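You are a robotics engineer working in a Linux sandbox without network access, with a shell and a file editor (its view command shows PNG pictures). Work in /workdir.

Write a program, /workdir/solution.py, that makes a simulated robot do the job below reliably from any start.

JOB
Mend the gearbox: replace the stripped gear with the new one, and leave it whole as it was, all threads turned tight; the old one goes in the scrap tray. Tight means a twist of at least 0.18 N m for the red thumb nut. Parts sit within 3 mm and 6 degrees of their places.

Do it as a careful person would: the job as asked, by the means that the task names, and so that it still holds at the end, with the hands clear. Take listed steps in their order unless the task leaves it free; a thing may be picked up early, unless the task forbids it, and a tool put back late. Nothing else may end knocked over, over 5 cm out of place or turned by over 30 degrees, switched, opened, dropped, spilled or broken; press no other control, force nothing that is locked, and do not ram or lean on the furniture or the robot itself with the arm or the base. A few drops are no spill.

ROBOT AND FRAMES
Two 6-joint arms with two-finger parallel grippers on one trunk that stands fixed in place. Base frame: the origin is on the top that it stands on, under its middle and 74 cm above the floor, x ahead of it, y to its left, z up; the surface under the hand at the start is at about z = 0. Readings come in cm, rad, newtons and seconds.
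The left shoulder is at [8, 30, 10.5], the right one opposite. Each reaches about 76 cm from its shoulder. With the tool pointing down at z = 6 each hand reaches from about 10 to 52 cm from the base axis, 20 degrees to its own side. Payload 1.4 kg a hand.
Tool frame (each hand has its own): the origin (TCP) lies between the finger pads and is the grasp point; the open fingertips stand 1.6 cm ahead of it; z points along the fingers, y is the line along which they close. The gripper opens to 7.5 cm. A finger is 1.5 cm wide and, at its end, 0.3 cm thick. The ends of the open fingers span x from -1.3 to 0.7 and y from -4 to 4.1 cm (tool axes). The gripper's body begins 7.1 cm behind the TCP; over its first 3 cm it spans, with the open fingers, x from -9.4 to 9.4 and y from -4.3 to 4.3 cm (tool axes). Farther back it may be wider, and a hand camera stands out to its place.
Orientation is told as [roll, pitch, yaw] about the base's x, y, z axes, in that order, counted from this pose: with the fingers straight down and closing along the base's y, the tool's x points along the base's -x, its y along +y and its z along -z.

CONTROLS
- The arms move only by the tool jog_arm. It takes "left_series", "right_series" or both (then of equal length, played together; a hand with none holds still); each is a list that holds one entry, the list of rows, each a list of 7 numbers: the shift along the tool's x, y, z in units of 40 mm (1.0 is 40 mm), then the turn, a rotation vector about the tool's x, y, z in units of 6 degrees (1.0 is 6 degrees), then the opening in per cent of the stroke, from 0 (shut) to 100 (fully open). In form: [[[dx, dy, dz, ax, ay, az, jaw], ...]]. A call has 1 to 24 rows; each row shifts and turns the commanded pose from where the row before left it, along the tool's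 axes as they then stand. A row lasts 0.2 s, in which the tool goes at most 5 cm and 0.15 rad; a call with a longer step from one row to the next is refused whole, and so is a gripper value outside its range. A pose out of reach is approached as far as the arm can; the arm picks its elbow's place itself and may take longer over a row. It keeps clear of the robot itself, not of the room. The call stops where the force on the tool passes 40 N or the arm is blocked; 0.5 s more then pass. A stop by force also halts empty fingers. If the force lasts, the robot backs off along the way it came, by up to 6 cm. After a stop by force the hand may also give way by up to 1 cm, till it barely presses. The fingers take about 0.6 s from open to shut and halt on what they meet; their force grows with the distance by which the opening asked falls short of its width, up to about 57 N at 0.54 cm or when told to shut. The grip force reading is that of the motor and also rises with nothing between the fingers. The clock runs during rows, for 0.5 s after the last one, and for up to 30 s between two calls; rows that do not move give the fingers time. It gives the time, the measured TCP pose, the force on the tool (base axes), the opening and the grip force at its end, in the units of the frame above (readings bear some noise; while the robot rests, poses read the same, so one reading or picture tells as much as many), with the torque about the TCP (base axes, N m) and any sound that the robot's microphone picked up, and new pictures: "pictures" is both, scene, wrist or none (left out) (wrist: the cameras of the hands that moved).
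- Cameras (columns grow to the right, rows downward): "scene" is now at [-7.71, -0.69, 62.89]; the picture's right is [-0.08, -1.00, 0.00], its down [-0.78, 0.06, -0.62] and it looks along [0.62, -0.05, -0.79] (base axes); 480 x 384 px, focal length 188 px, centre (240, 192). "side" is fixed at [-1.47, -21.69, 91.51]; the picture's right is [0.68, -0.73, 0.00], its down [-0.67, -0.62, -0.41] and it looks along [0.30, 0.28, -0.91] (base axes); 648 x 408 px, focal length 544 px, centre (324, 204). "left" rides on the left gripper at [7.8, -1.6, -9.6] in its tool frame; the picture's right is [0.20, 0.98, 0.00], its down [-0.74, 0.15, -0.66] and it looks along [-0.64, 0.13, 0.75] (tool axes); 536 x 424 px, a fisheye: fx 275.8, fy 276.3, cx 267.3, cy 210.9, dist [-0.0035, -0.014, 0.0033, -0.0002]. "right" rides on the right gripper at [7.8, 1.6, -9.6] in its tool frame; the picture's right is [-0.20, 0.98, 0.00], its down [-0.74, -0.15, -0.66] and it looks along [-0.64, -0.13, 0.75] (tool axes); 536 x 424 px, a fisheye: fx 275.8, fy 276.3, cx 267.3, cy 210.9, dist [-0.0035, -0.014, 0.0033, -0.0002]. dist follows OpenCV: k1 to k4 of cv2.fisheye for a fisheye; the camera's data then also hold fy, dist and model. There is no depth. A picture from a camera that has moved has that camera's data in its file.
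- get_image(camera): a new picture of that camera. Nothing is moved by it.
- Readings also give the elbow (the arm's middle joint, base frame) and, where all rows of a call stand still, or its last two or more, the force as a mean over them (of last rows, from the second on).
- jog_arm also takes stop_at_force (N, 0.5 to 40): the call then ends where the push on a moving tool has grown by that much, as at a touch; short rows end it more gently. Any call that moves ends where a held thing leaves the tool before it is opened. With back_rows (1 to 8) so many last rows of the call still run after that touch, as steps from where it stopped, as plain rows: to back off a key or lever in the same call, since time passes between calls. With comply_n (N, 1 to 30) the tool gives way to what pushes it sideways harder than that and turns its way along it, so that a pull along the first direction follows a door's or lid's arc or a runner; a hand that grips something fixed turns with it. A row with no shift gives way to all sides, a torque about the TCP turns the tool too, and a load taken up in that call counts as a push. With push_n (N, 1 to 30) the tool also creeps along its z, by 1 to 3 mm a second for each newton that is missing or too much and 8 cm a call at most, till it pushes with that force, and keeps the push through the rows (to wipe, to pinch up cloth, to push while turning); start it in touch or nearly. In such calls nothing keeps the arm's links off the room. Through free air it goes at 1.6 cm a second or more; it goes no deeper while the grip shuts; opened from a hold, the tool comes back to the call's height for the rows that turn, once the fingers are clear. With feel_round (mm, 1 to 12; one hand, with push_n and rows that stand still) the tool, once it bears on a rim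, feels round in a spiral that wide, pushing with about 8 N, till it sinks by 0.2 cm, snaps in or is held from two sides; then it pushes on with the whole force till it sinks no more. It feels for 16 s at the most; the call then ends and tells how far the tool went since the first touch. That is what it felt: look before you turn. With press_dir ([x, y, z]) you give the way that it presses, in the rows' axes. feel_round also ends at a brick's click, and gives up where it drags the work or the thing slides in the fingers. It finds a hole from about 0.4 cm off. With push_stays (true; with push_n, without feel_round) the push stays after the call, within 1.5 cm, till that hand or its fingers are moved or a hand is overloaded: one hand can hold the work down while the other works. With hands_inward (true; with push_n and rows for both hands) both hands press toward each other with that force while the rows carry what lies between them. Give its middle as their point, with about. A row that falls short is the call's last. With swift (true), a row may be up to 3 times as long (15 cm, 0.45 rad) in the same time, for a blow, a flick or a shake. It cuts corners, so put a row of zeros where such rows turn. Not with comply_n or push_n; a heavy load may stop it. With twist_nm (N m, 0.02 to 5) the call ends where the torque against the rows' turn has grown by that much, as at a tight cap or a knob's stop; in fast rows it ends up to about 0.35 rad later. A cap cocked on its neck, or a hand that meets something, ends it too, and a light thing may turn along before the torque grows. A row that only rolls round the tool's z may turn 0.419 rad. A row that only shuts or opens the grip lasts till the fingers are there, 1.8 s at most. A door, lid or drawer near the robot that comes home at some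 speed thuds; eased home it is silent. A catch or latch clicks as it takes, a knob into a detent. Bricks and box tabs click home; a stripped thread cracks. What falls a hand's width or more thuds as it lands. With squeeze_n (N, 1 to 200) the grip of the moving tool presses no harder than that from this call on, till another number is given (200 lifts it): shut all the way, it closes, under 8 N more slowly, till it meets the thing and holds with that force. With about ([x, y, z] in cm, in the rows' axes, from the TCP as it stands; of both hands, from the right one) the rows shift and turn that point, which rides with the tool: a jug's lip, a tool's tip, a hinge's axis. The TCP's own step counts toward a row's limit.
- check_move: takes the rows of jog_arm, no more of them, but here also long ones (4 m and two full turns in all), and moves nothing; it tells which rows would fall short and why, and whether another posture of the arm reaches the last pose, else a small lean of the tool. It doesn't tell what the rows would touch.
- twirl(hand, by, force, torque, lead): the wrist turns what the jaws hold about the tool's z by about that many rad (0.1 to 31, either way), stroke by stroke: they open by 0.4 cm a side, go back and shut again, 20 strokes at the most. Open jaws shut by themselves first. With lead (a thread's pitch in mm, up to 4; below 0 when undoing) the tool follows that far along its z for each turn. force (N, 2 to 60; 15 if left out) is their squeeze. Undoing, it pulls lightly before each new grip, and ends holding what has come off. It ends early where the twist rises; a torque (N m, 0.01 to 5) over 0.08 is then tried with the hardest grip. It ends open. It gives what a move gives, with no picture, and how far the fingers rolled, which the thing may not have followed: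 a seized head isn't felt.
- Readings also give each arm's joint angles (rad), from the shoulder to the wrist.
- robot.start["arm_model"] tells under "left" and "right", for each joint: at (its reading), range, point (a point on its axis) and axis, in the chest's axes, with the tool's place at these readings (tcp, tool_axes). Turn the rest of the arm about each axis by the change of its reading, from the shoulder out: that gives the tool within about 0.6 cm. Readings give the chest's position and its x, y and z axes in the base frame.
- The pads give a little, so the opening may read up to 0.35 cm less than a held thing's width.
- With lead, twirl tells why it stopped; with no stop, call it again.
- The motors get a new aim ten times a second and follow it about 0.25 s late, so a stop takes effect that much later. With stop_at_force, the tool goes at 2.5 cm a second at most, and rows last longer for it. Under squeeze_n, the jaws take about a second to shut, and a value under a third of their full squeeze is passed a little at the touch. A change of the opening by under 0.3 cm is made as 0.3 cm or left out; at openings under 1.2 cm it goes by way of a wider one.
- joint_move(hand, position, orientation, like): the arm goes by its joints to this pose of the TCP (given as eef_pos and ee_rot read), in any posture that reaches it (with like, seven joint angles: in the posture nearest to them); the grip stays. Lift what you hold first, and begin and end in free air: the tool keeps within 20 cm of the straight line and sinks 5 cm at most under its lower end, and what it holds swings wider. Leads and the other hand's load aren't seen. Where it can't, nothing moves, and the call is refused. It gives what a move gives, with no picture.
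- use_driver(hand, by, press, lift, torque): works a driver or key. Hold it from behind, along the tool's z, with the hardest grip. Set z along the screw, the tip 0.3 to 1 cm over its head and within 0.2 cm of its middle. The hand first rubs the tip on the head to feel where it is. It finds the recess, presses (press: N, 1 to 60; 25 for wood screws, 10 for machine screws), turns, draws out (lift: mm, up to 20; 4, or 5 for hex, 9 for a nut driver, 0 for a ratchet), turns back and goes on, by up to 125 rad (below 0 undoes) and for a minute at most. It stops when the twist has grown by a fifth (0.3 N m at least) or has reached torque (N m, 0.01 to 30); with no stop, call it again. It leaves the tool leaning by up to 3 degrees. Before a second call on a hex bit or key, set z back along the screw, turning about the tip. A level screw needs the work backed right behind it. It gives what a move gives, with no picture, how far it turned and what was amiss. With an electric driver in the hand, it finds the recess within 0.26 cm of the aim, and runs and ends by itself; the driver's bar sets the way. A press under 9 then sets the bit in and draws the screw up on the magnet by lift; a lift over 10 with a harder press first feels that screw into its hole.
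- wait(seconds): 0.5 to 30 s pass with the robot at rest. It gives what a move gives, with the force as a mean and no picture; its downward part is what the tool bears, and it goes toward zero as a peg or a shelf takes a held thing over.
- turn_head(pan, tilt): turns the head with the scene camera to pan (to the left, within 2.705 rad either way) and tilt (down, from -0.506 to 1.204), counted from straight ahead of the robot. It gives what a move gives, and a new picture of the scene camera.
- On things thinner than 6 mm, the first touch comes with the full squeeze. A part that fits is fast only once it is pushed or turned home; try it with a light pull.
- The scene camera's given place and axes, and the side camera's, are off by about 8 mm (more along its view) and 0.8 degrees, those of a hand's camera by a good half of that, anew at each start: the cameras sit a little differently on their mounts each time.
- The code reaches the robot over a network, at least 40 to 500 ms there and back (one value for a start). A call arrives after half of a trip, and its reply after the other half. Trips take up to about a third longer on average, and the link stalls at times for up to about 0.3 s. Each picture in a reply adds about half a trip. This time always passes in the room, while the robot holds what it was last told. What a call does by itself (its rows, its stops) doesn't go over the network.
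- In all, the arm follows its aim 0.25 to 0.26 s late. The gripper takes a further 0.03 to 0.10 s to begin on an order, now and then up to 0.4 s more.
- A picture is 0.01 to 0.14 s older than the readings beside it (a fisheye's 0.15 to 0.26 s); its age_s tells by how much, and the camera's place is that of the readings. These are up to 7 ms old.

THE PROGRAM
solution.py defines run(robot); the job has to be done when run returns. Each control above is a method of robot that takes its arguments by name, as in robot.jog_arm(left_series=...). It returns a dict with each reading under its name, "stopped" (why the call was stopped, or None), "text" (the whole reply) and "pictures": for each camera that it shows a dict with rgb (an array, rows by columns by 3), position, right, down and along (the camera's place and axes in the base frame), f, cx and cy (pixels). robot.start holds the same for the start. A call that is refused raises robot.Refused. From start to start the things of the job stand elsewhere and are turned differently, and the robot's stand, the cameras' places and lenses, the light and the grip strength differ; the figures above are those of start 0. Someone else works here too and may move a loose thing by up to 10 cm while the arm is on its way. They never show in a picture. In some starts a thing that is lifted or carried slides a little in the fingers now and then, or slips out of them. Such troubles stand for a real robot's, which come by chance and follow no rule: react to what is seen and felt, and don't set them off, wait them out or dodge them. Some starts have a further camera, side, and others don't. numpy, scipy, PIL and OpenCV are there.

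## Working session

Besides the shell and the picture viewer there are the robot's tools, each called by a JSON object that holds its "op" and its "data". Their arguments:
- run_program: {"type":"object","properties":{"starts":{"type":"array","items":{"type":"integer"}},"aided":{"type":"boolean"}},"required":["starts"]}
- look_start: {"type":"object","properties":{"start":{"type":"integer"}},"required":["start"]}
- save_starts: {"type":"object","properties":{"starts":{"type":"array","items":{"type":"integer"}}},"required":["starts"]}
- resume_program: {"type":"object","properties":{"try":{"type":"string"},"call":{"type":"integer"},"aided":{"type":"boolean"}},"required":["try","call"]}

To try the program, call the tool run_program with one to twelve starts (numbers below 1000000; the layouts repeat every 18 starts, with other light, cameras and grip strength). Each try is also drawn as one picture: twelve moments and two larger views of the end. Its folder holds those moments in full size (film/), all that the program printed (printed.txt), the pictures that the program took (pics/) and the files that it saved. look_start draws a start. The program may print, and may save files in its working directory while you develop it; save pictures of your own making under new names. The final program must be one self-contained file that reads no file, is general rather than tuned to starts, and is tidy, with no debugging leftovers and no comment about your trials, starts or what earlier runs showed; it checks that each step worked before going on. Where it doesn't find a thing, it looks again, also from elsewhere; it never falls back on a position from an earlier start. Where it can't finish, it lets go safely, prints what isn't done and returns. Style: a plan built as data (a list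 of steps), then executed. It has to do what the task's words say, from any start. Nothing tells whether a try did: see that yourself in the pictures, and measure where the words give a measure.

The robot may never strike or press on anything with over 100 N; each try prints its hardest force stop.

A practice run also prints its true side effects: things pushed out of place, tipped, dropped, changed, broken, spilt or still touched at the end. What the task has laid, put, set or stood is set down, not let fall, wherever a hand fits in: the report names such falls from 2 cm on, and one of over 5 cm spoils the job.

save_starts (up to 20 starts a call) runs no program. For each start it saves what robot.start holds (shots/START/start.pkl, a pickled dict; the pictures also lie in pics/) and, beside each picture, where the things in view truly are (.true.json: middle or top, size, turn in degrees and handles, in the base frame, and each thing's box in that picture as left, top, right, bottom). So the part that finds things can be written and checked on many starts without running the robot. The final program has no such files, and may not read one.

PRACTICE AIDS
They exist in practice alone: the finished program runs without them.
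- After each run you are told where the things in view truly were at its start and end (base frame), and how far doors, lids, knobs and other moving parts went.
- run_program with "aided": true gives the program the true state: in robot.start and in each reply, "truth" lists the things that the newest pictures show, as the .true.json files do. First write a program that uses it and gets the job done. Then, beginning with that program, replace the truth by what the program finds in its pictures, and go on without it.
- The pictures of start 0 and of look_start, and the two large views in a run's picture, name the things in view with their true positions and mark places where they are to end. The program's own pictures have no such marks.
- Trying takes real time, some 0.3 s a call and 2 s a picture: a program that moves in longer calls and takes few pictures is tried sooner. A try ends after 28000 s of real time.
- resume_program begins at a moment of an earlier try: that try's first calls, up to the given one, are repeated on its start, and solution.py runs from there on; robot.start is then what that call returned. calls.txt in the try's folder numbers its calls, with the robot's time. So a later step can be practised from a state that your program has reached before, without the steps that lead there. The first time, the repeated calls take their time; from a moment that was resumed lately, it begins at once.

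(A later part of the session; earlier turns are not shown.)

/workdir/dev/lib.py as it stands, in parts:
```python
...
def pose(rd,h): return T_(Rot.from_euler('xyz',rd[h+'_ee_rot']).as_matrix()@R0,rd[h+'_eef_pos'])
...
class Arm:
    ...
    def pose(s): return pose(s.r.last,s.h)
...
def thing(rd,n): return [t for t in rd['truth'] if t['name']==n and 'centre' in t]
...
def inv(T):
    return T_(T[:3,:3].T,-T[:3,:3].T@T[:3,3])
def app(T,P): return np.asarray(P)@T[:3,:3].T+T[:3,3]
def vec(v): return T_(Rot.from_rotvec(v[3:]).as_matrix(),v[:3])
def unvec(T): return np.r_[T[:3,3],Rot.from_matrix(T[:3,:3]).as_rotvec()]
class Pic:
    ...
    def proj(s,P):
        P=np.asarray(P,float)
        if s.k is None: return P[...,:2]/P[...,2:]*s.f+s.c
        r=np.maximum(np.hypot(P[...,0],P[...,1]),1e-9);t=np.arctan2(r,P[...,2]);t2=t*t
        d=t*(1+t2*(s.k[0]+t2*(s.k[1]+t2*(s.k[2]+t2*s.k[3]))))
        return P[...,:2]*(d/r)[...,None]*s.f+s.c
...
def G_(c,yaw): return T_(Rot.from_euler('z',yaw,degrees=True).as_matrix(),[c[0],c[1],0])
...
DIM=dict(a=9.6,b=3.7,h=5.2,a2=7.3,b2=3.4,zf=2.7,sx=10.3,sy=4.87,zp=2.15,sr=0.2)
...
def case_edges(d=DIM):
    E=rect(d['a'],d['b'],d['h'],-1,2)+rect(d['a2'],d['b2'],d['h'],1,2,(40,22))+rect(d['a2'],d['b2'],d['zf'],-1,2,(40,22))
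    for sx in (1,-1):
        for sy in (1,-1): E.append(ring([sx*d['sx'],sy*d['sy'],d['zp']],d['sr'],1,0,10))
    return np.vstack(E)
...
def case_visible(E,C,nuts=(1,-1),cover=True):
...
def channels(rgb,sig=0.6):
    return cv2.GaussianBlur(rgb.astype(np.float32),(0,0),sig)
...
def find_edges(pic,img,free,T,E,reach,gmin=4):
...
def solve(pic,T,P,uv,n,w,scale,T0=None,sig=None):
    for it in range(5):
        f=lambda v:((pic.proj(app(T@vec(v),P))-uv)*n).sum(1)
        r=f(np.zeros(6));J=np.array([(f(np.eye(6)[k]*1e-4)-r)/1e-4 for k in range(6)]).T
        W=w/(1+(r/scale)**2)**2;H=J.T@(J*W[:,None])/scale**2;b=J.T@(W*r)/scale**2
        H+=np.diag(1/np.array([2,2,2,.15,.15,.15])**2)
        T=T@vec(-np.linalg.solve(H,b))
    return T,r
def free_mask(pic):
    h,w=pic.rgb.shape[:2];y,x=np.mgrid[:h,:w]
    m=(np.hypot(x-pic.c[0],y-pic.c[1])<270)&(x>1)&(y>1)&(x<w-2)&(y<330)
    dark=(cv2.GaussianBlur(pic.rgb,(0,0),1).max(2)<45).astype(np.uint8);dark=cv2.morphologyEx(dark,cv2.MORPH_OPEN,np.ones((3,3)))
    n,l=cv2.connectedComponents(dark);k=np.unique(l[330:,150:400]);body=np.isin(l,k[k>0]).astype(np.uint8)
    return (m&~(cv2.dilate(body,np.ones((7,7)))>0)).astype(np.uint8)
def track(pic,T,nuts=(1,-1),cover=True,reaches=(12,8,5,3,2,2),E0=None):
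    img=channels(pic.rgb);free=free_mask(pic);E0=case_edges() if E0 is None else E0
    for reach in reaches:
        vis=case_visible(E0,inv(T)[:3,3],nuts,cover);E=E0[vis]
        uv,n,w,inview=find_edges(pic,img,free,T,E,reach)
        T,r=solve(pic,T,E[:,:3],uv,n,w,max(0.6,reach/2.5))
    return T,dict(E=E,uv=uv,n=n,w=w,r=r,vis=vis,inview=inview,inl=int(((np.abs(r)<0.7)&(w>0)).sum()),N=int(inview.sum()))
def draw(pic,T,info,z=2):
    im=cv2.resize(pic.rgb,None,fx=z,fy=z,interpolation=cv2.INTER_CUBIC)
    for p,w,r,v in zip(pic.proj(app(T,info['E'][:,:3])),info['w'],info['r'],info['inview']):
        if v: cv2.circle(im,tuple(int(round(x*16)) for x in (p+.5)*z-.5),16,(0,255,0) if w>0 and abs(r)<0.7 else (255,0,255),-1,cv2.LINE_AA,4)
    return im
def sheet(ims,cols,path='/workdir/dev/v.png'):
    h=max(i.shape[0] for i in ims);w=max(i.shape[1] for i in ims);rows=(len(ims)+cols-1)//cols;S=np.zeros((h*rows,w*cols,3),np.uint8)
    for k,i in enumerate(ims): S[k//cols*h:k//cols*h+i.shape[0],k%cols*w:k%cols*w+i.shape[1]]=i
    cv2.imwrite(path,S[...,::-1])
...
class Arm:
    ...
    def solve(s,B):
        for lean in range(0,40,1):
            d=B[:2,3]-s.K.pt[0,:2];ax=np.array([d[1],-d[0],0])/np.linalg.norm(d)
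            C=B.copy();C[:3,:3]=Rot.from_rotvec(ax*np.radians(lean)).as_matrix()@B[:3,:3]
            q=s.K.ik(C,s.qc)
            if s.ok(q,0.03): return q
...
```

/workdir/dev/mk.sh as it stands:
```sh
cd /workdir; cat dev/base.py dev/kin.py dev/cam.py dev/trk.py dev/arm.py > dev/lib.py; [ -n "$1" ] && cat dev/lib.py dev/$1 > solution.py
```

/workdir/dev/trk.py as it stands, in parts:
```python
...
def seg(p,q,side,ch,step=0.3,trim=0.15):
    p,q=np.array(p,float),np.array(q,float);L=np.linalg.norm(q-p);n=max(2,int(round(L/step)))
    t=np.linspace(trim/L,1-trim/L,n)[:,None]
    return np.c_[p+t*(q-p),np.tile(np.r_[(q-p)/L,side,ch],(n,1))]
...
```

```bash
cd /workdir; sed -e 's/\] \[[-0-9., ]\{200,\}\]/]/' runs/004_start1/printed.txt | head -33; grep -h STOP runs/004_*/printed.txt | cut -c1-250; cat > dev/t2.py <<'E'
from lib import *
import sys
np.set_printoptions(precision=2,suppress=True,linewidth=200)
ims=[]
for d in sys.argv[1:]:
  L=pickle.load(open(f'../runs/{d}/log.pkl','rb'));print(d)
  g=thing(L[0][2],'gearbox case');G=G_(g[0]['centre'],g[0]['yaw']);cnt={}
  for n,k,o in L:
    if n!='get_image': continue
    h=k['camera'];pic=Pic(o['pictures'][h]);cnt[h]=cnt.get(h,0)+1
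    if cnt[h]>10: continue
    T,info=track(pic,inv(pic.T)@G,reaches=(30,20,14,10,6,4,3,2,2))
    D=G@inv(T)@inv(pic.T);print(h[0],info['inl'],info['N'],(G@inv(T))[:3,3]-pic.T[:3,3],np.degrees(unvec(D)[3:]))
    if cnt[h] in (1,3): ims.append(draw(pic,T,info,1)[:340])
sheet(ims,4)
E
cd dev; python3 t2.py 004_start1 004_start13 004_start16
```

```text
right
[-3.5 -1.2  0.6  8.4 -6.6 -8.4] [0.0, -1.3, -0.3]
[-1.6  8.9 -5.3  6.7 -2.4 12.2] [0.4, 1.3, 0.8]
[ 1.9  5.4  6.1  1.9 -1.4 -8.7] [1.1, -0.5, -0.1]
[ -6.4 -12.5  15.9  -7.9  -2.1   9.7] [-0.7, -0.3, -1.0]
[-0.3 -6.8  8.4 -1.6 -0.  10.9] [-0.9, -1.6, -1.0]
[  4.8  15.4 -12.1   2.1  -0.5 -12.1] [0.2, 0.3, 0.0]
[ 4.4  9.  -1.7  2.2 -0.7  7.4] [1.2, 1.2, 0.5]
[ -7.6  -9.1  19.9 -13.5  -0.9 -10.6] [-0.9, -1.5, -0.8]
[  2.3  -8.8  15.2 -15.3  -0.5   6.3] [-1.5, -1.4, -0.5]
[ -6.8  11.2  -3.8   2.5  -0.5 -11.8] [0.6, 1.6, 0.8]
4 [-4.4 11.4 -3.6  2.6  0.3 -4.4] [ -8.4   7.4   0.4  -5.4  -7.7 -12.4] [0.2, 0.4, 0.2]
8 [-0.1 11.9 -4.7  8.1  5.4  4.9] [ -8.1   3.9   3.3  -7.9 -10.6 -11.1] [-0.1, -0.1, 0.1]
12 [ 3.8 10.8 -3.4 19.  15.2 13.9] [ -8.2  -1.2   8.6  -5.   -8.8 -10.1] [-1.4, -0.2, -0.6]
16 [ 7.7 11.5 -4.3 23.7 23.  19.8] [ -8.3  -4.5  11.7  -8.3  -9.  -12.2] [0.5, -0.1, -0.5]
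20 [14.3 13.1 -8.4 33.2 30.3 33.5] [-5.7 -6.9 11.6 -6.8 -9.7 -6.5] [-0.6, -1.3, -0.4]
16 [13.8 14.3 -9.9 33.  29.4 33. ] [-2.2 -1.7  6.1  1.  -2.6  1. ] [-0.9, -1.4, 0.2]
12 [12.  13.4 -9.7 30.8 28.8 28.2] [-0.   1.4  2.3  6.8  4.8  4.2] [-0.2, 0.3, 0.0]
8 [11.1 12.  -7.9 19.9 24.4 27.3] [ 3.1  4.   0.1  3.9  8.4 11.3] [0.4, -0.6, 0.4]
4 [ 8.4 12.2 -8.  13.8 14.1 15.5] [ 4.4  8.2 -4.   5.8  6.1  7.5] [-0.5, -0.1, 1.0]
0 [ 5.5 12.8 -8.9  8.8  4.5 10.6] [ 5.5 12.8 -8.9  8.8  4.5 10.6] [0.2, -1.4, -0.2]
-4 [-0.6  5.2  2.5 -5.  -1.4  1.4] [ 3.4  9.2 -1.5  3.   6.6  9.4] [1.5, 1.6, -0.1]
-8 [-3.4  2.6  2.8 -9.5 -8.  -7.3] [ 4.6 10.6 -5.2  6.5  8.   8.7] [0.7, 1.3, 0.3]
-12 [ -5.6  -0.3   4.  -16.3 -13.8 -14.5] [ 6.4 11.7 -8.   7.7 10.2  9.5] [-0.5, 1.3, 1.0]
-16 [-14.5  -1.7   5.6 -20.6 -27.4 -26.2] [  1.5  14.3 -10.4  11.4   4.6   5.8] [0.4, 1.1, 0.7]
-20 [-17.   -4.3  11.1 -33.2 -33.9 -32.6] [ 3.  15.7 -8.9  6.8  6.1  7.4] [1.2, 0.1, -0.5]
-16 [-17.   -7.1  16.4 -34.9 -32.1 -32.8] [-1.   8.9  0.4 -2.9 -0.1 -0.8] [0.1, 0.9, 0.3]
-12 [-14.   -6.5  16.2 -28.7 -27.4 -27.7] [-2.   5.5  4.2 -4.7 -3.4 -3.7] [-0.6, -0.2, -0.1]
-8 [-11.7  -5.4  14.  -23.8 -21.5 -22.5] [-3.7  2.6  6.  -7.8 -5.5 -6.5] [-0.1, -1.2, -0.5]
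-4 [ -9.6  -6.   14.1 -20.3 -17.4 -14.5] [ -5.6  -2.   10.1 -12.3  -9.4  -6.5] [-1.1, 0.2, -0.4]
0 [-5.  -4.4  3.9 -5.3 -7.1 -9.9] [-5.  -4.4  3.9 -5.3 -7.1 -9.9] [-1.7, -1.0, -0.4]
dither [-1.4  2.   8.3 -4.1  1.2 -1.3] [-0.2, -0.5, 0.2]
dither [-0.6  2.6 -3.2  1.5 -2.7  1.5] [-0.3, -0.2, -0.3]
004_start1
r 201 242 [-0.77  0.42 -0.99] [-1.29 -1.28 -0.55]
r 230 268 [-0.73 -0.11 -0.86] [-1.03 -1.4  -0.56]
r 239 273 [-0.61  0.62 -1.24] [-1.08 -1.41 -0.18]
r 267 300 [-0.62  0.63 -1.11] [-1.44 -1.4  -0.74]
r 199 239 [-0.72  0.26 -0.92] [-1.28 -1.19 -0.71]
r 270 301 [-0.78  0.69 -1.12] [-1.54 -1.41 -0.35]
r 245 268 [-0.7   0.66 -0.96] [-1.53 -1.06 -0.43]
r 267 298 [-0.63  0.59 -1.13] [-1.41 -1.4  -0.66]
r 262 263 [-0.7   0.7  -1.09] [-1.36 -1.21 -0.42]
r 266 300 [-0.65  0.6  -1.13] [-1.53 -1.31 -0.62]
l 193 227 [-0.32 -0.84  0.44] [0.85 1.04 2.95]
l 272 354 [-0.94  0.09  0.32] [1.18 0.86 3.05]
l 267 279 [ 0.38 -0.86  0.14] [0.45 0.18 2.63]
l 276 303 [-0.03 -0.92  0.3 ] [0.65 0.43 3.  ]
l 195 238 [-0.62 -0.49  0.4 ] [0.89 1.02 3.02]
l 271 298 [-0.14 -0.98  0.26] [0.73 0.52 2.66]
l 253 277 [-0.16 -0.94  0.39] [0.56 0.76 2.71]
l 276 303 [-0.02 -0.91  0.31] [0.61 0.45 2.96]
l 275 287 [-0.11 -1.02  0.34] [0.62 0.62 2.75]
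l 277 303 [-0.03 -0.92  0.26] [0.79 0.46 2.96]
004_start13
r 187 221 [ 0.54 -0.12  0.21] [-1.17  1.47  1.35]
r 329 361 [ 0.39 -0.05  0.08] [-1.52  1.09  1.36]
r 289 304 [ 0.09 -0.15  0.  ] [-0.99  0.99  1.65]
r 257 283 [ 0.39 -0.1   0.18] [-1.41  1.38  1.27]
r 286 298 [ 0.42 -0.13  0.12] [-1.27  1.11  1.33]
r 263 277 [ 0.29 -0.01  0.14] [-1.32  1.3   1.64]
r 242 267 [ 0.35 -0.03  0.22] [-1.02  1.56  1.55]
r 248 265 [ 0.44 -0.13  0.19] [-1.3   1.38  1.32]
r 279 290 [ 0.27 -0.04  0.15] [-1.26  1.43  1.57]
r 263 279 [ 0.42 -0.14  0.13] [-1.36  1.51  1.34]
l 177 203 [-0.03  0.68 -0.45] [ 0.65  0.89 -2.06]
l 220 260 [ 0.57  0.71 -0.75] [ 0.28  1.33 -1.91]
l 245 275 [-0.56  0.26 -0.44] [ 0.36  0.99 -2.36]
l 245 276 [-0.18  0.56 -0.41] [ 0.64  0.95 -1.92]
l 151 168 [ 0.14  0.85 -0.61] [ 0.28  0.63 -2.01]
l 243 276 [-0.33  0.49 -0.5 ] [ 0.69  1.03 -2.3 ]
l 225 251 [-0.37  0.5  -0.32] [ 0.3   1.33 -2.14]
l 222 250 [-0.19  0.63 -0.42] [ 0.63  1.   -2.04]
l 191 197 [-0.49  0.32 -0.33] [ 1.5   0.55 -1.96]
l 245 274 [-0.16  0.6  -0.49] [ 0.64  1.06 -2.03]
004_start16
r 168 231 [-0.87  0.54 -0.62] [ 2.25 -1.13 -1.82]
r 302 353 [-1.14  0.38 -0.75] [ 2.19 -0.2  -1.8 ]
r 246 285 [-0.68  0.44 -0.45] [ 1.89 -2.26 -1.57]
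r 244 294 [-0.66  0.6  -0.55] [ 1.95 -1.68 -2.01]
r 216 251 [-0.97  0.43 -0.75] [ 2.37 -1.01 -1.83]
r 242 291 [-0.82  0.6  -0.58] [ 1.98 -1.75 -1.59]
r 240 268 [-0.72  0.55 -0.53] [ 2.1  -1.75 -1.66]
r 244 292 [-0.68  0.57 -0.56] [ 1.95 -1.66 -1.91]
r 274 283 [-0.74  0.54 -0.58] [ 1.88 -2.02 -1.65]
r 256 293 [-0.67  0.58 -0.56] [ 2.   -1.65 -1.92]
l 192 240 [-0.96 -0.46  0.12] [-0.02 -0.95  0.08]
l 226 269 [-0.69  0.2   0.02] [-0.74 -0.3   0.09]
l 243 284 [-1.03 -0.75  0.07] [-0.   -1.2  -0.42]
l 256 301 [-0.98 -0.62  0.08] [-0.09 -1.28  0.1 ]
l 189 243 [-0.84 -0.21  0.11] [-0.19 -0.61  0.16]
l 240 293 [-1.2  -0.61  0.02] [ 0.03 -1.26 -0.32]
l 236 269 [-1.06 -0.57  0.21] [ 0.03 -1.06 -0.22]
l 255 300 [-1.   -0.58  0.07] [-0.05 -1.34  0.04]
l 256 264 [-1.14 -0.66  0.11] [ 0.01 -1.31 -0.23]
l 256 299 [-0.99 -0.59  0.03] [ 0.05 -1.3  -0.01]
```

```bash
cd /workdir/dev; cat > t3.py <<'E'
from lib import *
np.set_printoptions(precision=2,suppress=True,linewidth=200)
ims=[]
for d in ['004_start1']:
  L=pickle.load(open(f'../runs/{d}/log.pkl','rb'));cnt={};w=None
  for n,k,o in L:
    if 'left_width' in o: last=o
    if n!='get_image': continue
    h=k['camera'];pic=Pic(o['pictures'][h]);cnt[h]=cnt.get(h,0)+1
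    if cnt[h] in (11,13,14):
        M=inv(pose(last,h))@pic.T;print(h,last[h+'_width'],M[:3,3],M[:3,:3].T.ravel())
        im=pic.rgb[140:340,130:400].copy();im=(255*(im/255.)**0.6).astype(np.uint8);ims.append(cv2.resize(im,None,fx=2,fy=2,interpolation=cv2.INTER_CUBIC))
sheet(ims,3)
E
python3 t3.py
```

```text
right 7.49 [ 7.78  1.63 -9.72] [-0.2   0.98 -0.   -0.74 -0.15 -0.66 -0.64 -0.13  0.75]
right 1.51 [ 7.77  1.64 -9.71] [-0.2   0.98  0.   -0.74 -0.15 -0.66 -0.64 -0.13  0.76]
right 0.0 [ 7.78  1.62 -9.72] [-0.2   0.98  0.   -0.74 -0.15 -0.66 -0.64 -0.13  0.76]
left 7.49 [ 7.86 -1.6  -9.64] [ 0.2   0.98  0.   -0.74  0.15 -0.66 -0.64  0.13  0.76]
left 1.51 [ 7.88 -1.61 -9.63] [ 0.2   0.98  0.   -0.74  0.15 -0.66 -0.64  0.13  0.75]
left 0.0 [ 7.84 -1.61 -9.64] [ 0.2   0.98  0.   -0.74  0.15 -0.65 -0.64  0.13  0.76]
```

View /workdir/dev/v.png

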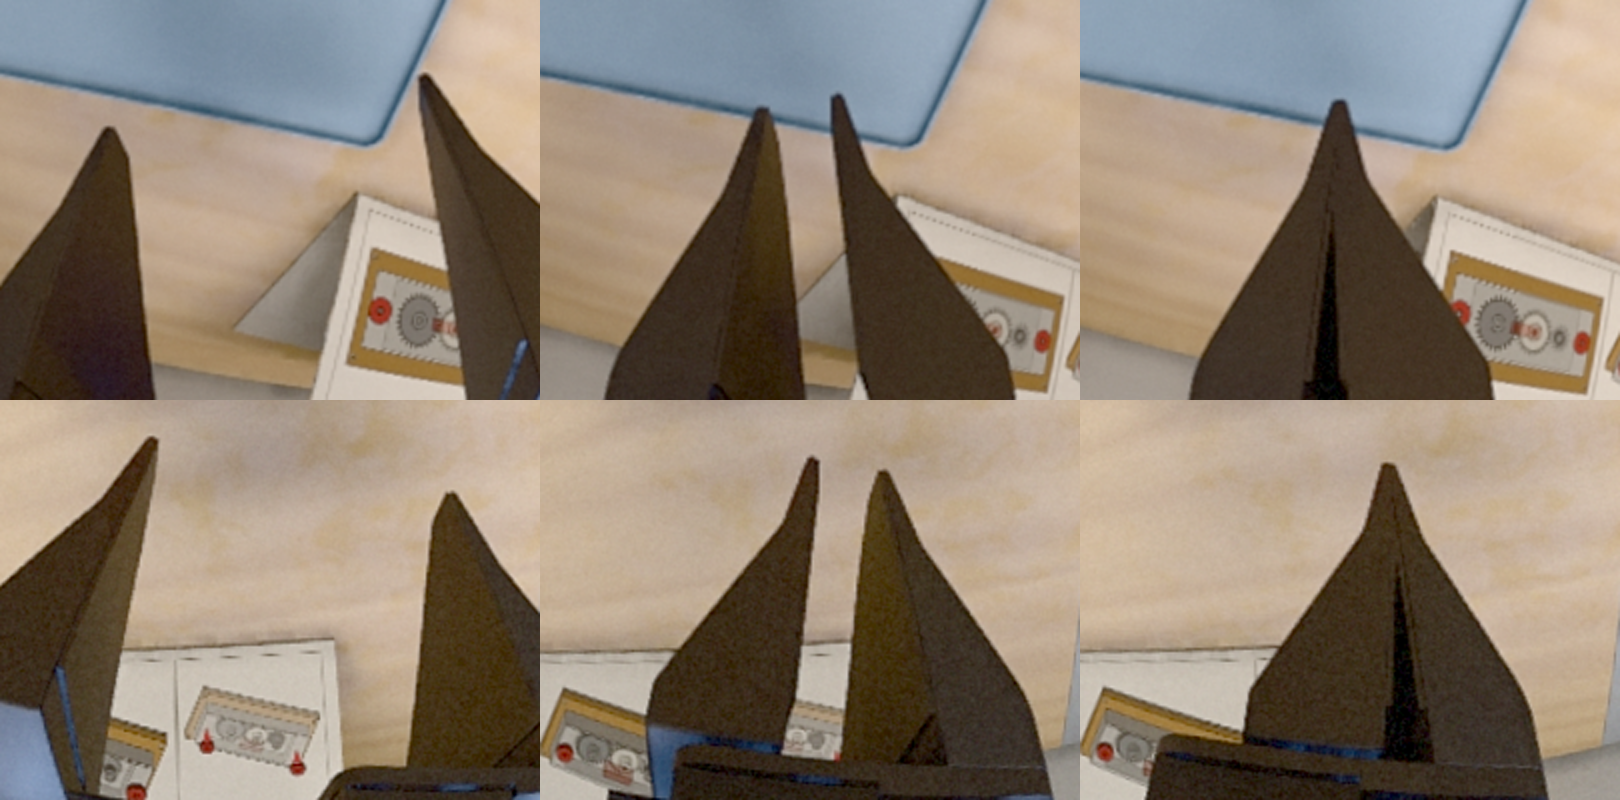

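```bash
cd /workdir/dev; cat > t4.py <<'E'
from lib import *
np.set_printoptions(precision=2,suppress=True,linewidth=200)
ims=[]
for h in ('right','left'):
  Ms=[]
  for s in range(18):
    o=pickle.load(open(f'../shots/{s}/start.pkl','rb'));pic=Pic(o['pictures'][h]);M=inv(pose(o,h))@pic.T;Ms.append(unvec(M))
    g=cv2.GaussianBlur(pic.rgb,(0,0),0.7).max(2).astype(float)
    dark=(g<0.5*np.median(g[150:220,230:300])).astype(np.uint8);dark=cv2.morphologyEx(dark,cv2.MORPH_OPEN,np.ones((2,2)))
    n,l=cv2.connectedComponents(dark);m=l==l[380,268];tips=[]
    for a,b in ((150,230),(300,380)):
        y,x=np.nonzero(m[:,a:b]);tips.append((round(float(x[y<=y.min()+1].mean()+a),1),int(y.min())))
    pr=pic.proj(app(inv(M),[[0,-3.85,1.6],[0,3.85,1.6]]))
    print(h[0],s,M[:3,3],np.degrees(Ms[-1][3:]),tips,(np.array(tips)-pr).ravel().round(1), pic.f,pic.c if s<3 else '')
    if h=='right' and s<12: ims.append(pic.rgb[130:,70:470])
sheet(ims,4)
E
python3 t4.py
```

```text
r 0 [ 7.88  1.59 -9.7 ] [-29.55 -36.18  96.85] [(184.5, 194), (335.7, 168)] [-12.3  -2.5  -7.8  -3.7] [275.8 276.3] [267.3 210.9]
r 1 [ 7.8   1.63 -9.74] [-29.41 -36.19  96.85] [(189.5, 0), (339.5, 0)] [  -6.8 -195.4   -3.5 -170.6] [275.8 276.3] [267.3 210.9]
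r 2 [ 7.82  1.58 -9.71] [-29.59 -36.25  96.81] [(191.3, 191), (346.0, 163)] [-5.4 -4.2  2.4 -7.4] [275.8 276.3] [267.3 210.9]
r 3 [ 7.64  1.55 -9.46] [-29.54 -36.23  96.86] [(196.5, 194), (339.7, 168)] [ 1.3 -1.5 -5.6 -2.1] [275.8 276.3] 
r 4 [ 7.86  1.68 -9.7 ] [-29.43 -36.2   96.85] [(197.0, 185), (345.0, 159)] [  1.3 -11.8   2.7 -13.1] [275.8 276.3] 
r 5 [ 7.8   1.63 -9.69] [-29.48 -36.34  96.82] [(184.5, 192), (371.2, 158)] [-11.7  -3.2  27.9 -12.4] [275.8 276.3] 
r 6 [ 7.85  1.61 -9.7 ] [-29.44 -36.23  96.78] [(195.0, 192), (345.9, 168)] [-1.6 -4.2  2.5 -3.6] [275.8 276.3] 
r 7 [ 7.79  1.6  -9.71] [-29.51 -36.16  96.88] [(182.7, 191), (339.0, 163)] [-13.5  -4.5  -4.3  -7.5] [275.8 276.3] 
r 8 [ 7.8   1.61 -9.72] [-29.43 -36.26  96.9 ] [(191.9, 180), (347.8, 153)] [ -4.8 -15.3   4.1 -17.4] [275.8 276.3] 
r 9 [ 7.81  1.57 -9.71] [-29.52 -36.28  96.93] [(188.5, 190), (341.5, 163)] [-8.8 -5.4 -2.8 -7.3] [275.8 276.3] 
r 10 [ 7.83  1.58 -9.72] [-29.56 -36.34  96.81] [(185.7, 191), (350.9, 162)] [-11.4  -3.9   6.9  -8.1] [275.8 276.3] 
r 11 [ 7.83  1.64 -9.69] [-29.48 -36.24  96.81] [(188.5, 191), (350.0, 163)] [-7.3 -5.   7.2 -8.3] [275.8 276.3] 
r 12 [ 7.8   1.68 -9.72] [-29.48 -36.21  96.84] [(189.5, 187), (343.1, 160)] [ -5.6  -8.4   1.2 -10.6] [275.8 276.3] 
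r 13 [ 7.79  1.61 -9.71] [-29.48 -36.17  96.85] [(190.5, 189), (344.5, 162)] [-5.7 -6.3  1.2 -8.4] [275.8 276.3] 
r 14 [ 7.84  1.63 -9.73] [-29.45 -36.2   96.8 ] [(193.5, 191), (348.1, 164)] [-2.8 -4.9  5.2 -7.3] [275.8 276.3] 
r 15 [ 7.81  1.57 -9.73] [-29.41 -36.28  96.79] [(185.5, 191), (340.1, 164)] [-11.9  -4.1  -4.2  -6.4] [275.8 276.3] 
r 16 [ 7.86  1.65 -9.72] [-29.55 -36.26  96.84] [(189.5, 188), (345.0, 161)] [ -6.4  -7.9   2.6 -10.1] [275.8 276.3] 
r 17 [ 7.8   1.63 -9.72] [-29.49 -36.23  96.75] [(187.3, 187), (352.1, 158)] [ -8.7  -8.1   9.2 -12.5] [275.8 276.3] 
l 0 [ 7.8  -1.67 -9.64] [-34.32 -27.89  74.69] [(189.5, 0), (339.5, 0)] [  -2.5 -171.5    0.  -196.4] [275.8 276.3] [267.3 210.9]
l 1 [ 7.86 -1.59 -9.66] [-34.28 -27.92  74.72] [(189.5, 0), (339.5, 0)] [  -1.2 -172.2    1.6 -196.9] [275.8 276.3] [267.3 210.9]
l 2 [ 7.75 -1.58 -9.65] [-34.38 -27.98  74.68] [(199.0, 160), (346.7, 187)] [  8.6 -10.    8.5  -8. ] [275.8 276.3] [267.3 210.9]
l 3 [ 7.77 -1.62 -9.65] [-34.36 -28.    74.79] [(191.1, 169), (344.3, 194)] [-0.3 -1.6  5.2 -1.3] [275.8 276.3] 
l 4 [ 7.8  -1.64 -9.66] [-34.41 -27.84  74.73] [(190.7, 161), (342.0, 187)] [ -0.5 -10.2   3.4  -8.9] [275.8 276.3] 
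l 5 [ 7.84 -1.58 -9.64] [-34.36 -28.04  74.68] [(181.3, 159), (346.1, 188)] [ -9.2 -12.5   8.1  -8.3] [275.8 276.3] 
l 6 [ 7.79 -1.65 -9.65] [-34.41 -27.99  74.62] [(188.5, 157), (340.0, 183)] [ -3.1 -13.5   0.9 -12.6] [275.8 276.3] 
l 7 [ 7.79 -1.62 -9.65] [-34.36 -27.93  74.88] [(199.5, 173), (347.8, 198)] [8.3 1.7 9.  2.3] [275.8 276.3] 
l 8 [ 7.83 -1.58 -9.66] [-34.26 -28.01  74.79] [(198.0, 166), (354.5, 192)] [ 7.  -5.7 16.1 -4.3] [275.8 276.3] 
l 9 [ 7.78 -1.56 -9.66] [-34.3  -28.    74.81] [(184.8, 174), (339.0, 199)] [-5.7  3.3  0.8  3.7] [275.8 276.3] 
l 10 [ 7.77 -1.62 -9.63] [-34.36 -28.07  74.64] [(181.5, 150), (348.0, 179)] [ -9.9 -20.3   8.8 -16.4] [275.8 276.3] 
l 11 [ 7.86 -1.64 -9.65] [-34.37 -27.97  74.7 ] [(201.5, 166), (352.0, 192)] [ 9.9 -6.1 13.3 -4.8] [275.8 276.3] 
l 12 [ 7.86 -1.64 -9.66] [-34.29 -27.96  74.61] [(178.0, 158), (333.0, 184)] [-13.6 -14.   -5.6 -13. ] [275.8 276.3] 
l 13 [ 7.83 -1.6  -9.66] [-34.28 -27.96  74.68] [(191.7, 177), (345.5, 203)] [0.6 5.4 7.2 6.5] [275.8 276.3] 
l 14 [ 7.91 -1.64 -9.62] [-34.35 -28.1   74.65] [(194.5, 164), (351.8, 192)] [ 2.6 -8.8 12.9 -5.7] [275.8 276.3] 
l 15 [ 7.77 -1.62 -9.66] [-34.26 -27.97  74.7 ] [(189.5, 0), (339.5, 0)] [  -2.1 -170.8    0.3 -195.7] [275.8 276.3] 
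l 16 [ 7.87 -1.65 -9.64] [-34.43 -27.99  74.72] [(199.0, 166), (345.0, 191)] [ 7.4 -6.2  6.2 -5.8] [275.8 276.3] 
l 17 [ 7.85 -1.59 -9.65] [-34.41 -28.01  74.56] [(189.5, 0), (339.5, 0)] [  -0.9 -171.4    1.8 -196.4] [275.8 276.3] 
```

View /workdir/dev/v.png

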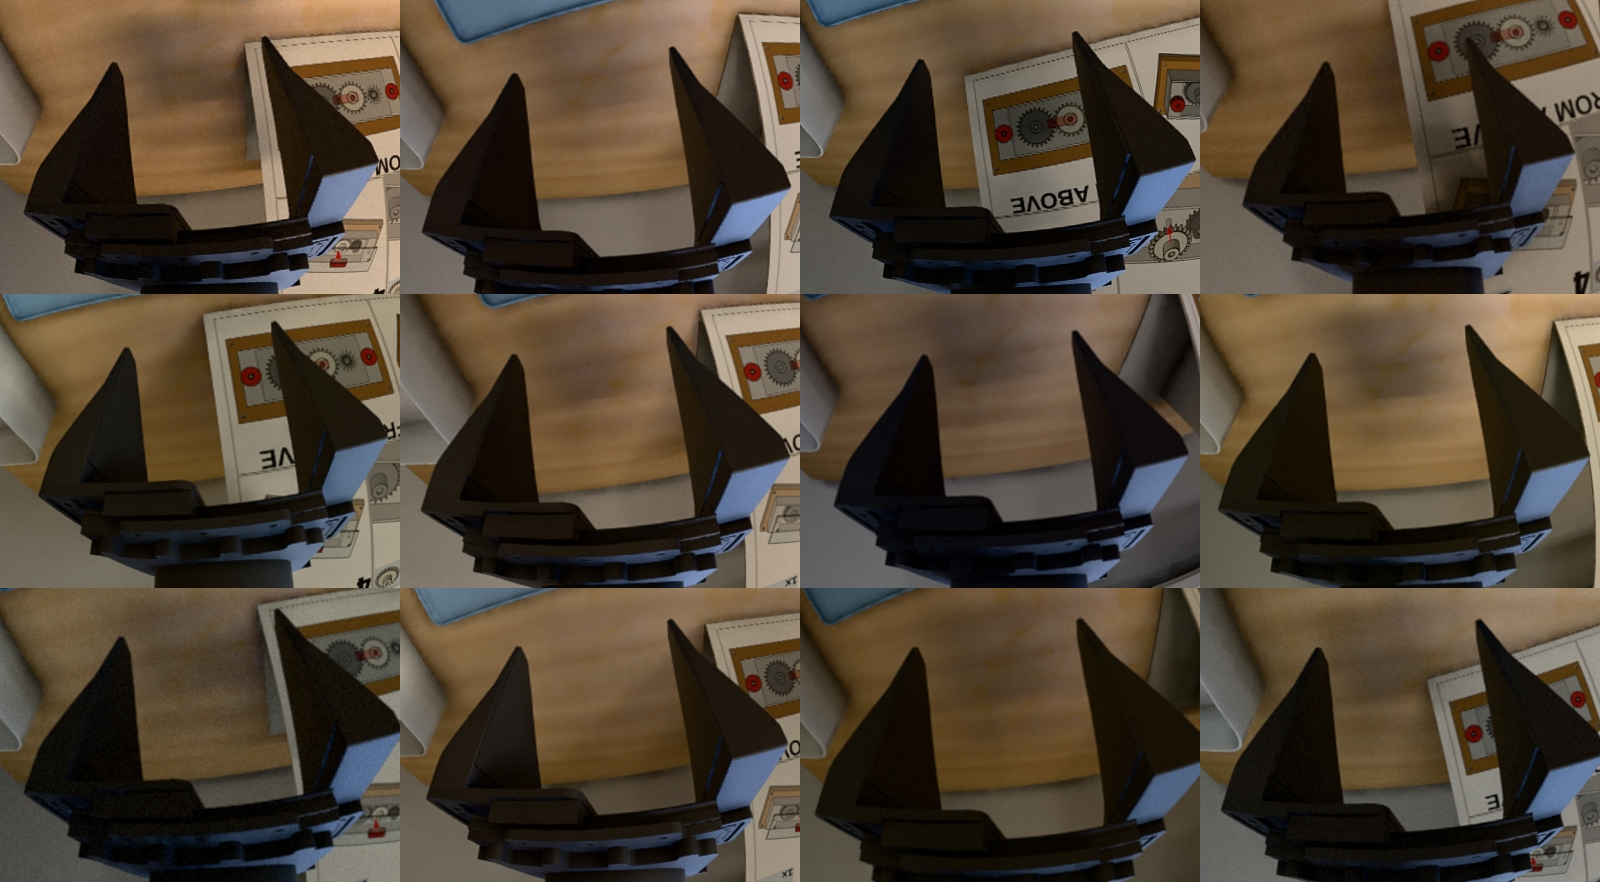

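```bash
cd /workdir/dev; cat > ba1.py <<'E'
from lib import *
import lib,sys
from scipy.optimize import least_squares
np.set_printoptions(precision=3,suppress=True,linewidth=200)
data=[]
for d in ['004_start1','004_start13','004_start16']:
  L=pickle.load(open(f'../runs/{d}/log.pkl','rb'));g=thing(L[0][2],'gearbox case');G=G_(g[0]['centre'],g[0]['yaw']);cnt={}
  for n,k,o in L:
    if n!='get_image': continue
    h=k['camera'];pic=Pic(o['pictures'][h]);cnt[h]=cnt.get(h,0)+1
    if cnt[h] not in (1,2,3,4,5,7,9): continue
    T,info=track(pic,inv(pic.T)@G,reaches=(30,20,14,10,6,4,3,2,2));data.append((pic,T))
keys=['b','h','a2','b2','zf','sx','sy','zp','sr']
for gam in (1,2.2):
  dim=dict(DIM);Ts=[T for p,T in data];ex=np.zeros(4)
  for it in range(4):
    H=np.zeros((len(keys)+4,)*2);B=np.zeros(len(H));R=[]
    for i,(pic0,_) in enumerate(data):
        import copy;pic=copy.copy(pic0);pic.c=pic0.c+ex[1:3];pic.f=pic0.f*(1+ex[3]/1000)
        E0=case_edges(dim);T=Ts[i];img=channels(255*(pic.rgb/255.)**gam);free=free_mask(pic)
        vis=case_visible(E0,inv(T)[:3,3]);E=E0[vis];uv,n,w,_=find_edges(pic,img,free,T,E,2)
        scr=E[:,9]==0
        def f(v,dv):
            d2=dict(dim);
            for k,x in zip(keys,dv): d2[k]+=x
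            P=case_edges(d2)[vis][:,:3];q=pic.proj(app(T@vec(v),P));q=q+dv[-3:-1]+(q-pic.c)*dv[-1]/1000
            return ((q-uv)*n).sum(1)+(ex[0]+dv[-4])*~scr
        z=np.zeros(len(H));r=f(np.zeros(6),z);Jp=np.array([(f(np.eye(6)[k]*1e-5,z)-r)/1e-5 for k in range(6)]).T;Jd=np.array([(f(np.zeros(6),np.eye(len(H))[k]*1e-4)-r)/1e-4 for k in range(len(H))]).T
        W=w/(1+(r/0.7)**2)**2;A=np.linalg.inv(Jp.T@(Jp*W[:,None]));C=Jp.T@(Jd*W[:,None]);bp=Jp.T@(W*r)
        H+=Jd.T@(Jd*W[:,None])-C.T@A@C;B+=Jd.T@(W*r)-C.T@A@bp;Ts[i]=T@vec(-A@bp);R+=list(r[w>0])
    dv=-np.linalg.solve(H,B)
    for k,x in zip(keys,dv): dim[k]+=x
    ex+=dv[-4:]
  print(gam,{k:round(float(v),3) for k,v in dim.items()},ex,np.median(np.abs(R)),np.sqrt(np.diag(np.linalg.inv(H)))*0.3)
E
python3 ba1.py
```

```text
Traceback (most recent call last):
  File "/workdir/dev/ba1.py", line 29, in <module>
    W=w/(1+(r/0.7)**2)**2;A=np.linalg.inv(Jp.T@(Jp*W[:,None]));C=Jp.T@(Jd*W[:,None]);bp=Jp.T@(W*r)
                            ~~~~~~~~~~~~~^^^^^^^^^^^^^^^^^^^^^
numpy.linalg.LinAlgError: Singular matrix
```

```bash
cd /workdir/dev; sed -i 's/dv=-np.linalg.solve(H,B)/H+=np.eye(len(H))*1e-2;dv=-np.linalg.solve(H,B);print(dv)/; s/A=np.linalg.inv(Jp.T@(Jp\*W\[:,None\]))/A=np.linalg.inv(Jp.T@(Jp*W[:,None])+1e-3*np.eye(6))/' ba1.py; sed -i 's/n=max(2,int(round(L\/step)))/n=max(2,int(L\/step+0.5))/' trk.py; sh mk.sh; python3 ba1.py
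```

```text
[-0.001 -0.063  0.015  0.011 -0.027 -0.082 -0.057  0.057  0.043 -0.005 -0.067  0.411  3.278]
[-0.    -0.017  0.002  0.001 -0.011 -0.008 -0.007 -0.001  0.007  0.002  0.064  0.014  1.038]
[ 0.001 -0.007  0.     0.001 -0.005 -0.001 -0.    -0.007  0.001 -0.001  0.112  0.174  0.307]
[-0.     0.007 -0.     0.     0.008 -0.    -0.001  0.012  0.001  0.003  0.07  -0.118 -0.622]
1 {'a': 9.6, 'b': 3.699, 'h': 5.121, 'a2': 7.317, 'b2': 3.413, 'zf': 2.666, 'sx': 10.207, 'sy': 4.806, 'zp': 2.211, 'sr': 0.253} [-0.     0.181  0.48   4.   ] 0.136491516453454 [0.001 1.118 0.002 0.001 1.118 0.003 0.002 1.118 0.001 0.012 0.192 0.288 0.801]
[-0.002 -0.096  0.018  0.014 -0.06  -0.085 -0.056  0.029  0.068  0.138 -0.399  0.761  5.132]
[-0.002 -0.008  0.006  0.004 -0.014  0.    -0.002  0.004  0.007  0.009 -0.098 -0.108  0.263]
[ 0.001 -0.015 -0.001  0.001 -0.008 -0.001  0.001 -0.022  0.002  0.011  0.11   0.422  0.866]
[-0.     0.008  0.     0.     0.008 -0.    -0.001  0.021  0.001  0.004  0.165 -0.253 -0.913]
2.2 {'a': 9.6, 'b': 3.696, 'h': 5.088, 'a2': 7.323, 'b2': 3.419, 'zf': 2.625, 'sx': 10.214, 'sy': 4.813, 'zp': 2.183, 'sr': 0.278} [ 0.162 -0.222  0.822  5.348] 0.20143701599558894 [0.001 1.118 0.002 0.001 1.118 0.003 0.002 1.118 0.001 0.013 0.201 0.303 0.831]
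```

```bash
cd /workdir/dev; sed -i 's/^DIM=.*/DIM=dict(a=9.6,b=3.7,h=5.2,a2=7.31,b2=3.41,zf=2.72,sx=10.2,sy=4.8,zp=2.28,sr=0.25)/' trk.py; sh mk.sh; cat > ba2.py <<'E'
from lib import *
from scipy.optimize import least_squares
np.set_printoptions(precision=2,suppress=True,linewidth=200)
def mount(y):
    s=np.sign(y)
    return
Mn={}
for h in ('right','left'):
    V=[unvec(inv(pose(o,h))@Pic(o['pictures'][h]).T) for o in [pickle.load(open(f'../shots/{s}/start.pkl','rb')) for s in range(18)]]
    Mn[h]=vec(np.median(V,0));print(h,np.median(V,0).round(4).tolist())
pickle.dump(Mn,open('Mn.pkl','wb'))
pic=Pic(pickle.load(open('../shots/1/start.pkl','rb'))['pictures']['right'])
# hand picked: (hand,w,sigma,vertex,uv)
O=[('right',7.49,-1,'tip',(109,127)),('right',7.49,-1,'knee',(62,208)),('right',7.49,-1,'far',(130,158)),('right',7.49,1,'tip',(425,74)),('right',7.49,1,'knee',(478,148)),
('right',1.51,-1,'tip',(223,108)),('right',1.51,-1,'knee',(183,195)),('right',1.51,-1,'sh',(70,368)),('right',1.51,-1,'far',(237,125)),('right',1.51,1,'tip',(298,95)),('right',1.51,1,'knee',(332,175)),('right',1.51,1,'sh',(468,358)),
('right',0,-1,'knee',(225,188)),('right',0,1,'knee',(289,183)),('right',0,-1,'sh',(115,365)),('right',0,1,'sh',(408,362)),
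('left',7.49,-1,'tip',(153,37)),('left',7.49,-1,'knee',(103,100)),('left',7.49,1,'tip',(450,92)),('left',7.49,1,'far',(433,120)),
('left',1.51,-1,'tip',(273,58)),('left',1.51,-1,'knee',(243,125)),('left',1.51,-1,'sh',(114,285)),('left',1.51,1,'tip',(344,70)),('left',1.51,1,'knee',(381,148)),('left',1.51,1,'sh',(488,298)),('left',1.51,1,'far',(331,90)),
('left',0,-1,'knee',(284,130)),('left',0,1,'knee',(344,141)),('left',0,-1,'sh',(172,292)),('left',0,1,'sh',(446,297))]
names=['tip','knee','sh','far']
def res(x):
    V=x[:12].reshape(4,3);r=[]
    for h,w,s,n,uv in O:
        v=V[names.index(n)];M=Mn[h]@vec(x[12:18] if h=='right' else x[18:24])
        r+=list(pic.proj(app(inv(M),[v[0],s*(w/2+v[1]),v[2]]))-((np.array(uv)+.5)/2-.5+[130,140]))
    return np.r_[r,x[12:24]/np.tile([.3,.3,.3,.006,.006,.006],2),(V[0,2]-1.6)*50]
s=least_squares(res,np.r_[0.2,0.1,1.6,0.8,.5,-.5,1.5,2,-4,-.7,0,1,np.zeros(12)],loss='soft_l1')
print(s.x[:12].reshape(4,3),s.x[12:],res(s.x))
E
python3 ba2.py
```

```text
right [7.8141, 1.6117, -9.7106, -0.5146, -0.6324, 1.6902]
left [7.8137, -1.6174, -9.6511, -0.5996, -0.4884, 1.3037]
[[ 0.65  0.14  1.6 ]
 [ 0.64  0.68 -1.11]
 [ 0.31  2.42 -5.04]
 [-0.37  0.09  1.93]] [ 0.32 -0.91  0.5   0.   -0.01 -0.01 -0.65  0.06 -0.18 -0.   -0.   -0.  ] [ 0.26 -0.28 -0.43  0.66 -0.77 -5.25  0.15  0.79  0.63  1.71  0.19 -0.52  2.14 -0.74  2.8   5.69 -0.14  2.7  -0.02 -0.05 -1.72 -0.44 -5.07 -2.96 -0.98  0.39  0.6  -1.72 -0.76  7.53  0.63 -1.13 -0.55
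  0.31 -0.22  1.07  0.35 -0.22 -0.24 -3.36 -0.09 -0.32  1.49 -0.13  5.04 -1.64 -0.4   0.07 -1.1  -0.89 -0.18 10.04 -0.6   2.18 -0.95  0.27  0.61 -0.13 -0.51 -1.45  2.91  9.82  1.07 -3.02  1.66  0.22
 -1.14 -1.23 -2.16  0.2  -0.59 -0.23 -0.48 -0.2  -0.05]
```

```bash
cd /workdir/dev; cat > t3.py <<'E'
from lib import *
ims=[]
for d in ['004_start13']:
  L=pickle.load(open(f'../runs/{d}/log.pkl','rb'));cnt={};w=None
  for n,k,o in L:
    if 'left_width' in o: last=o
    if n!='get_image': continue
    h=k['camera'];pic=Pic(o['pictures'][h]);cnt[h]=cnt.get(h,0)+1
    if cnt[h] in (11,12):
        print(h,last[h+'_width'])
        im=pic.rgb[140:370,70:470].copy();im=(255*(im/255.)**0.6).astype(np.uint8);ims.append(cv2.resize(im,None,fx=2,fy=2,interpolation=cv2.INTER_CUBIC))
sheet(ims,2)
E
python3 t3.py
```

```text
right 7.5
right 3.79
left 7.5
left 3.79
```

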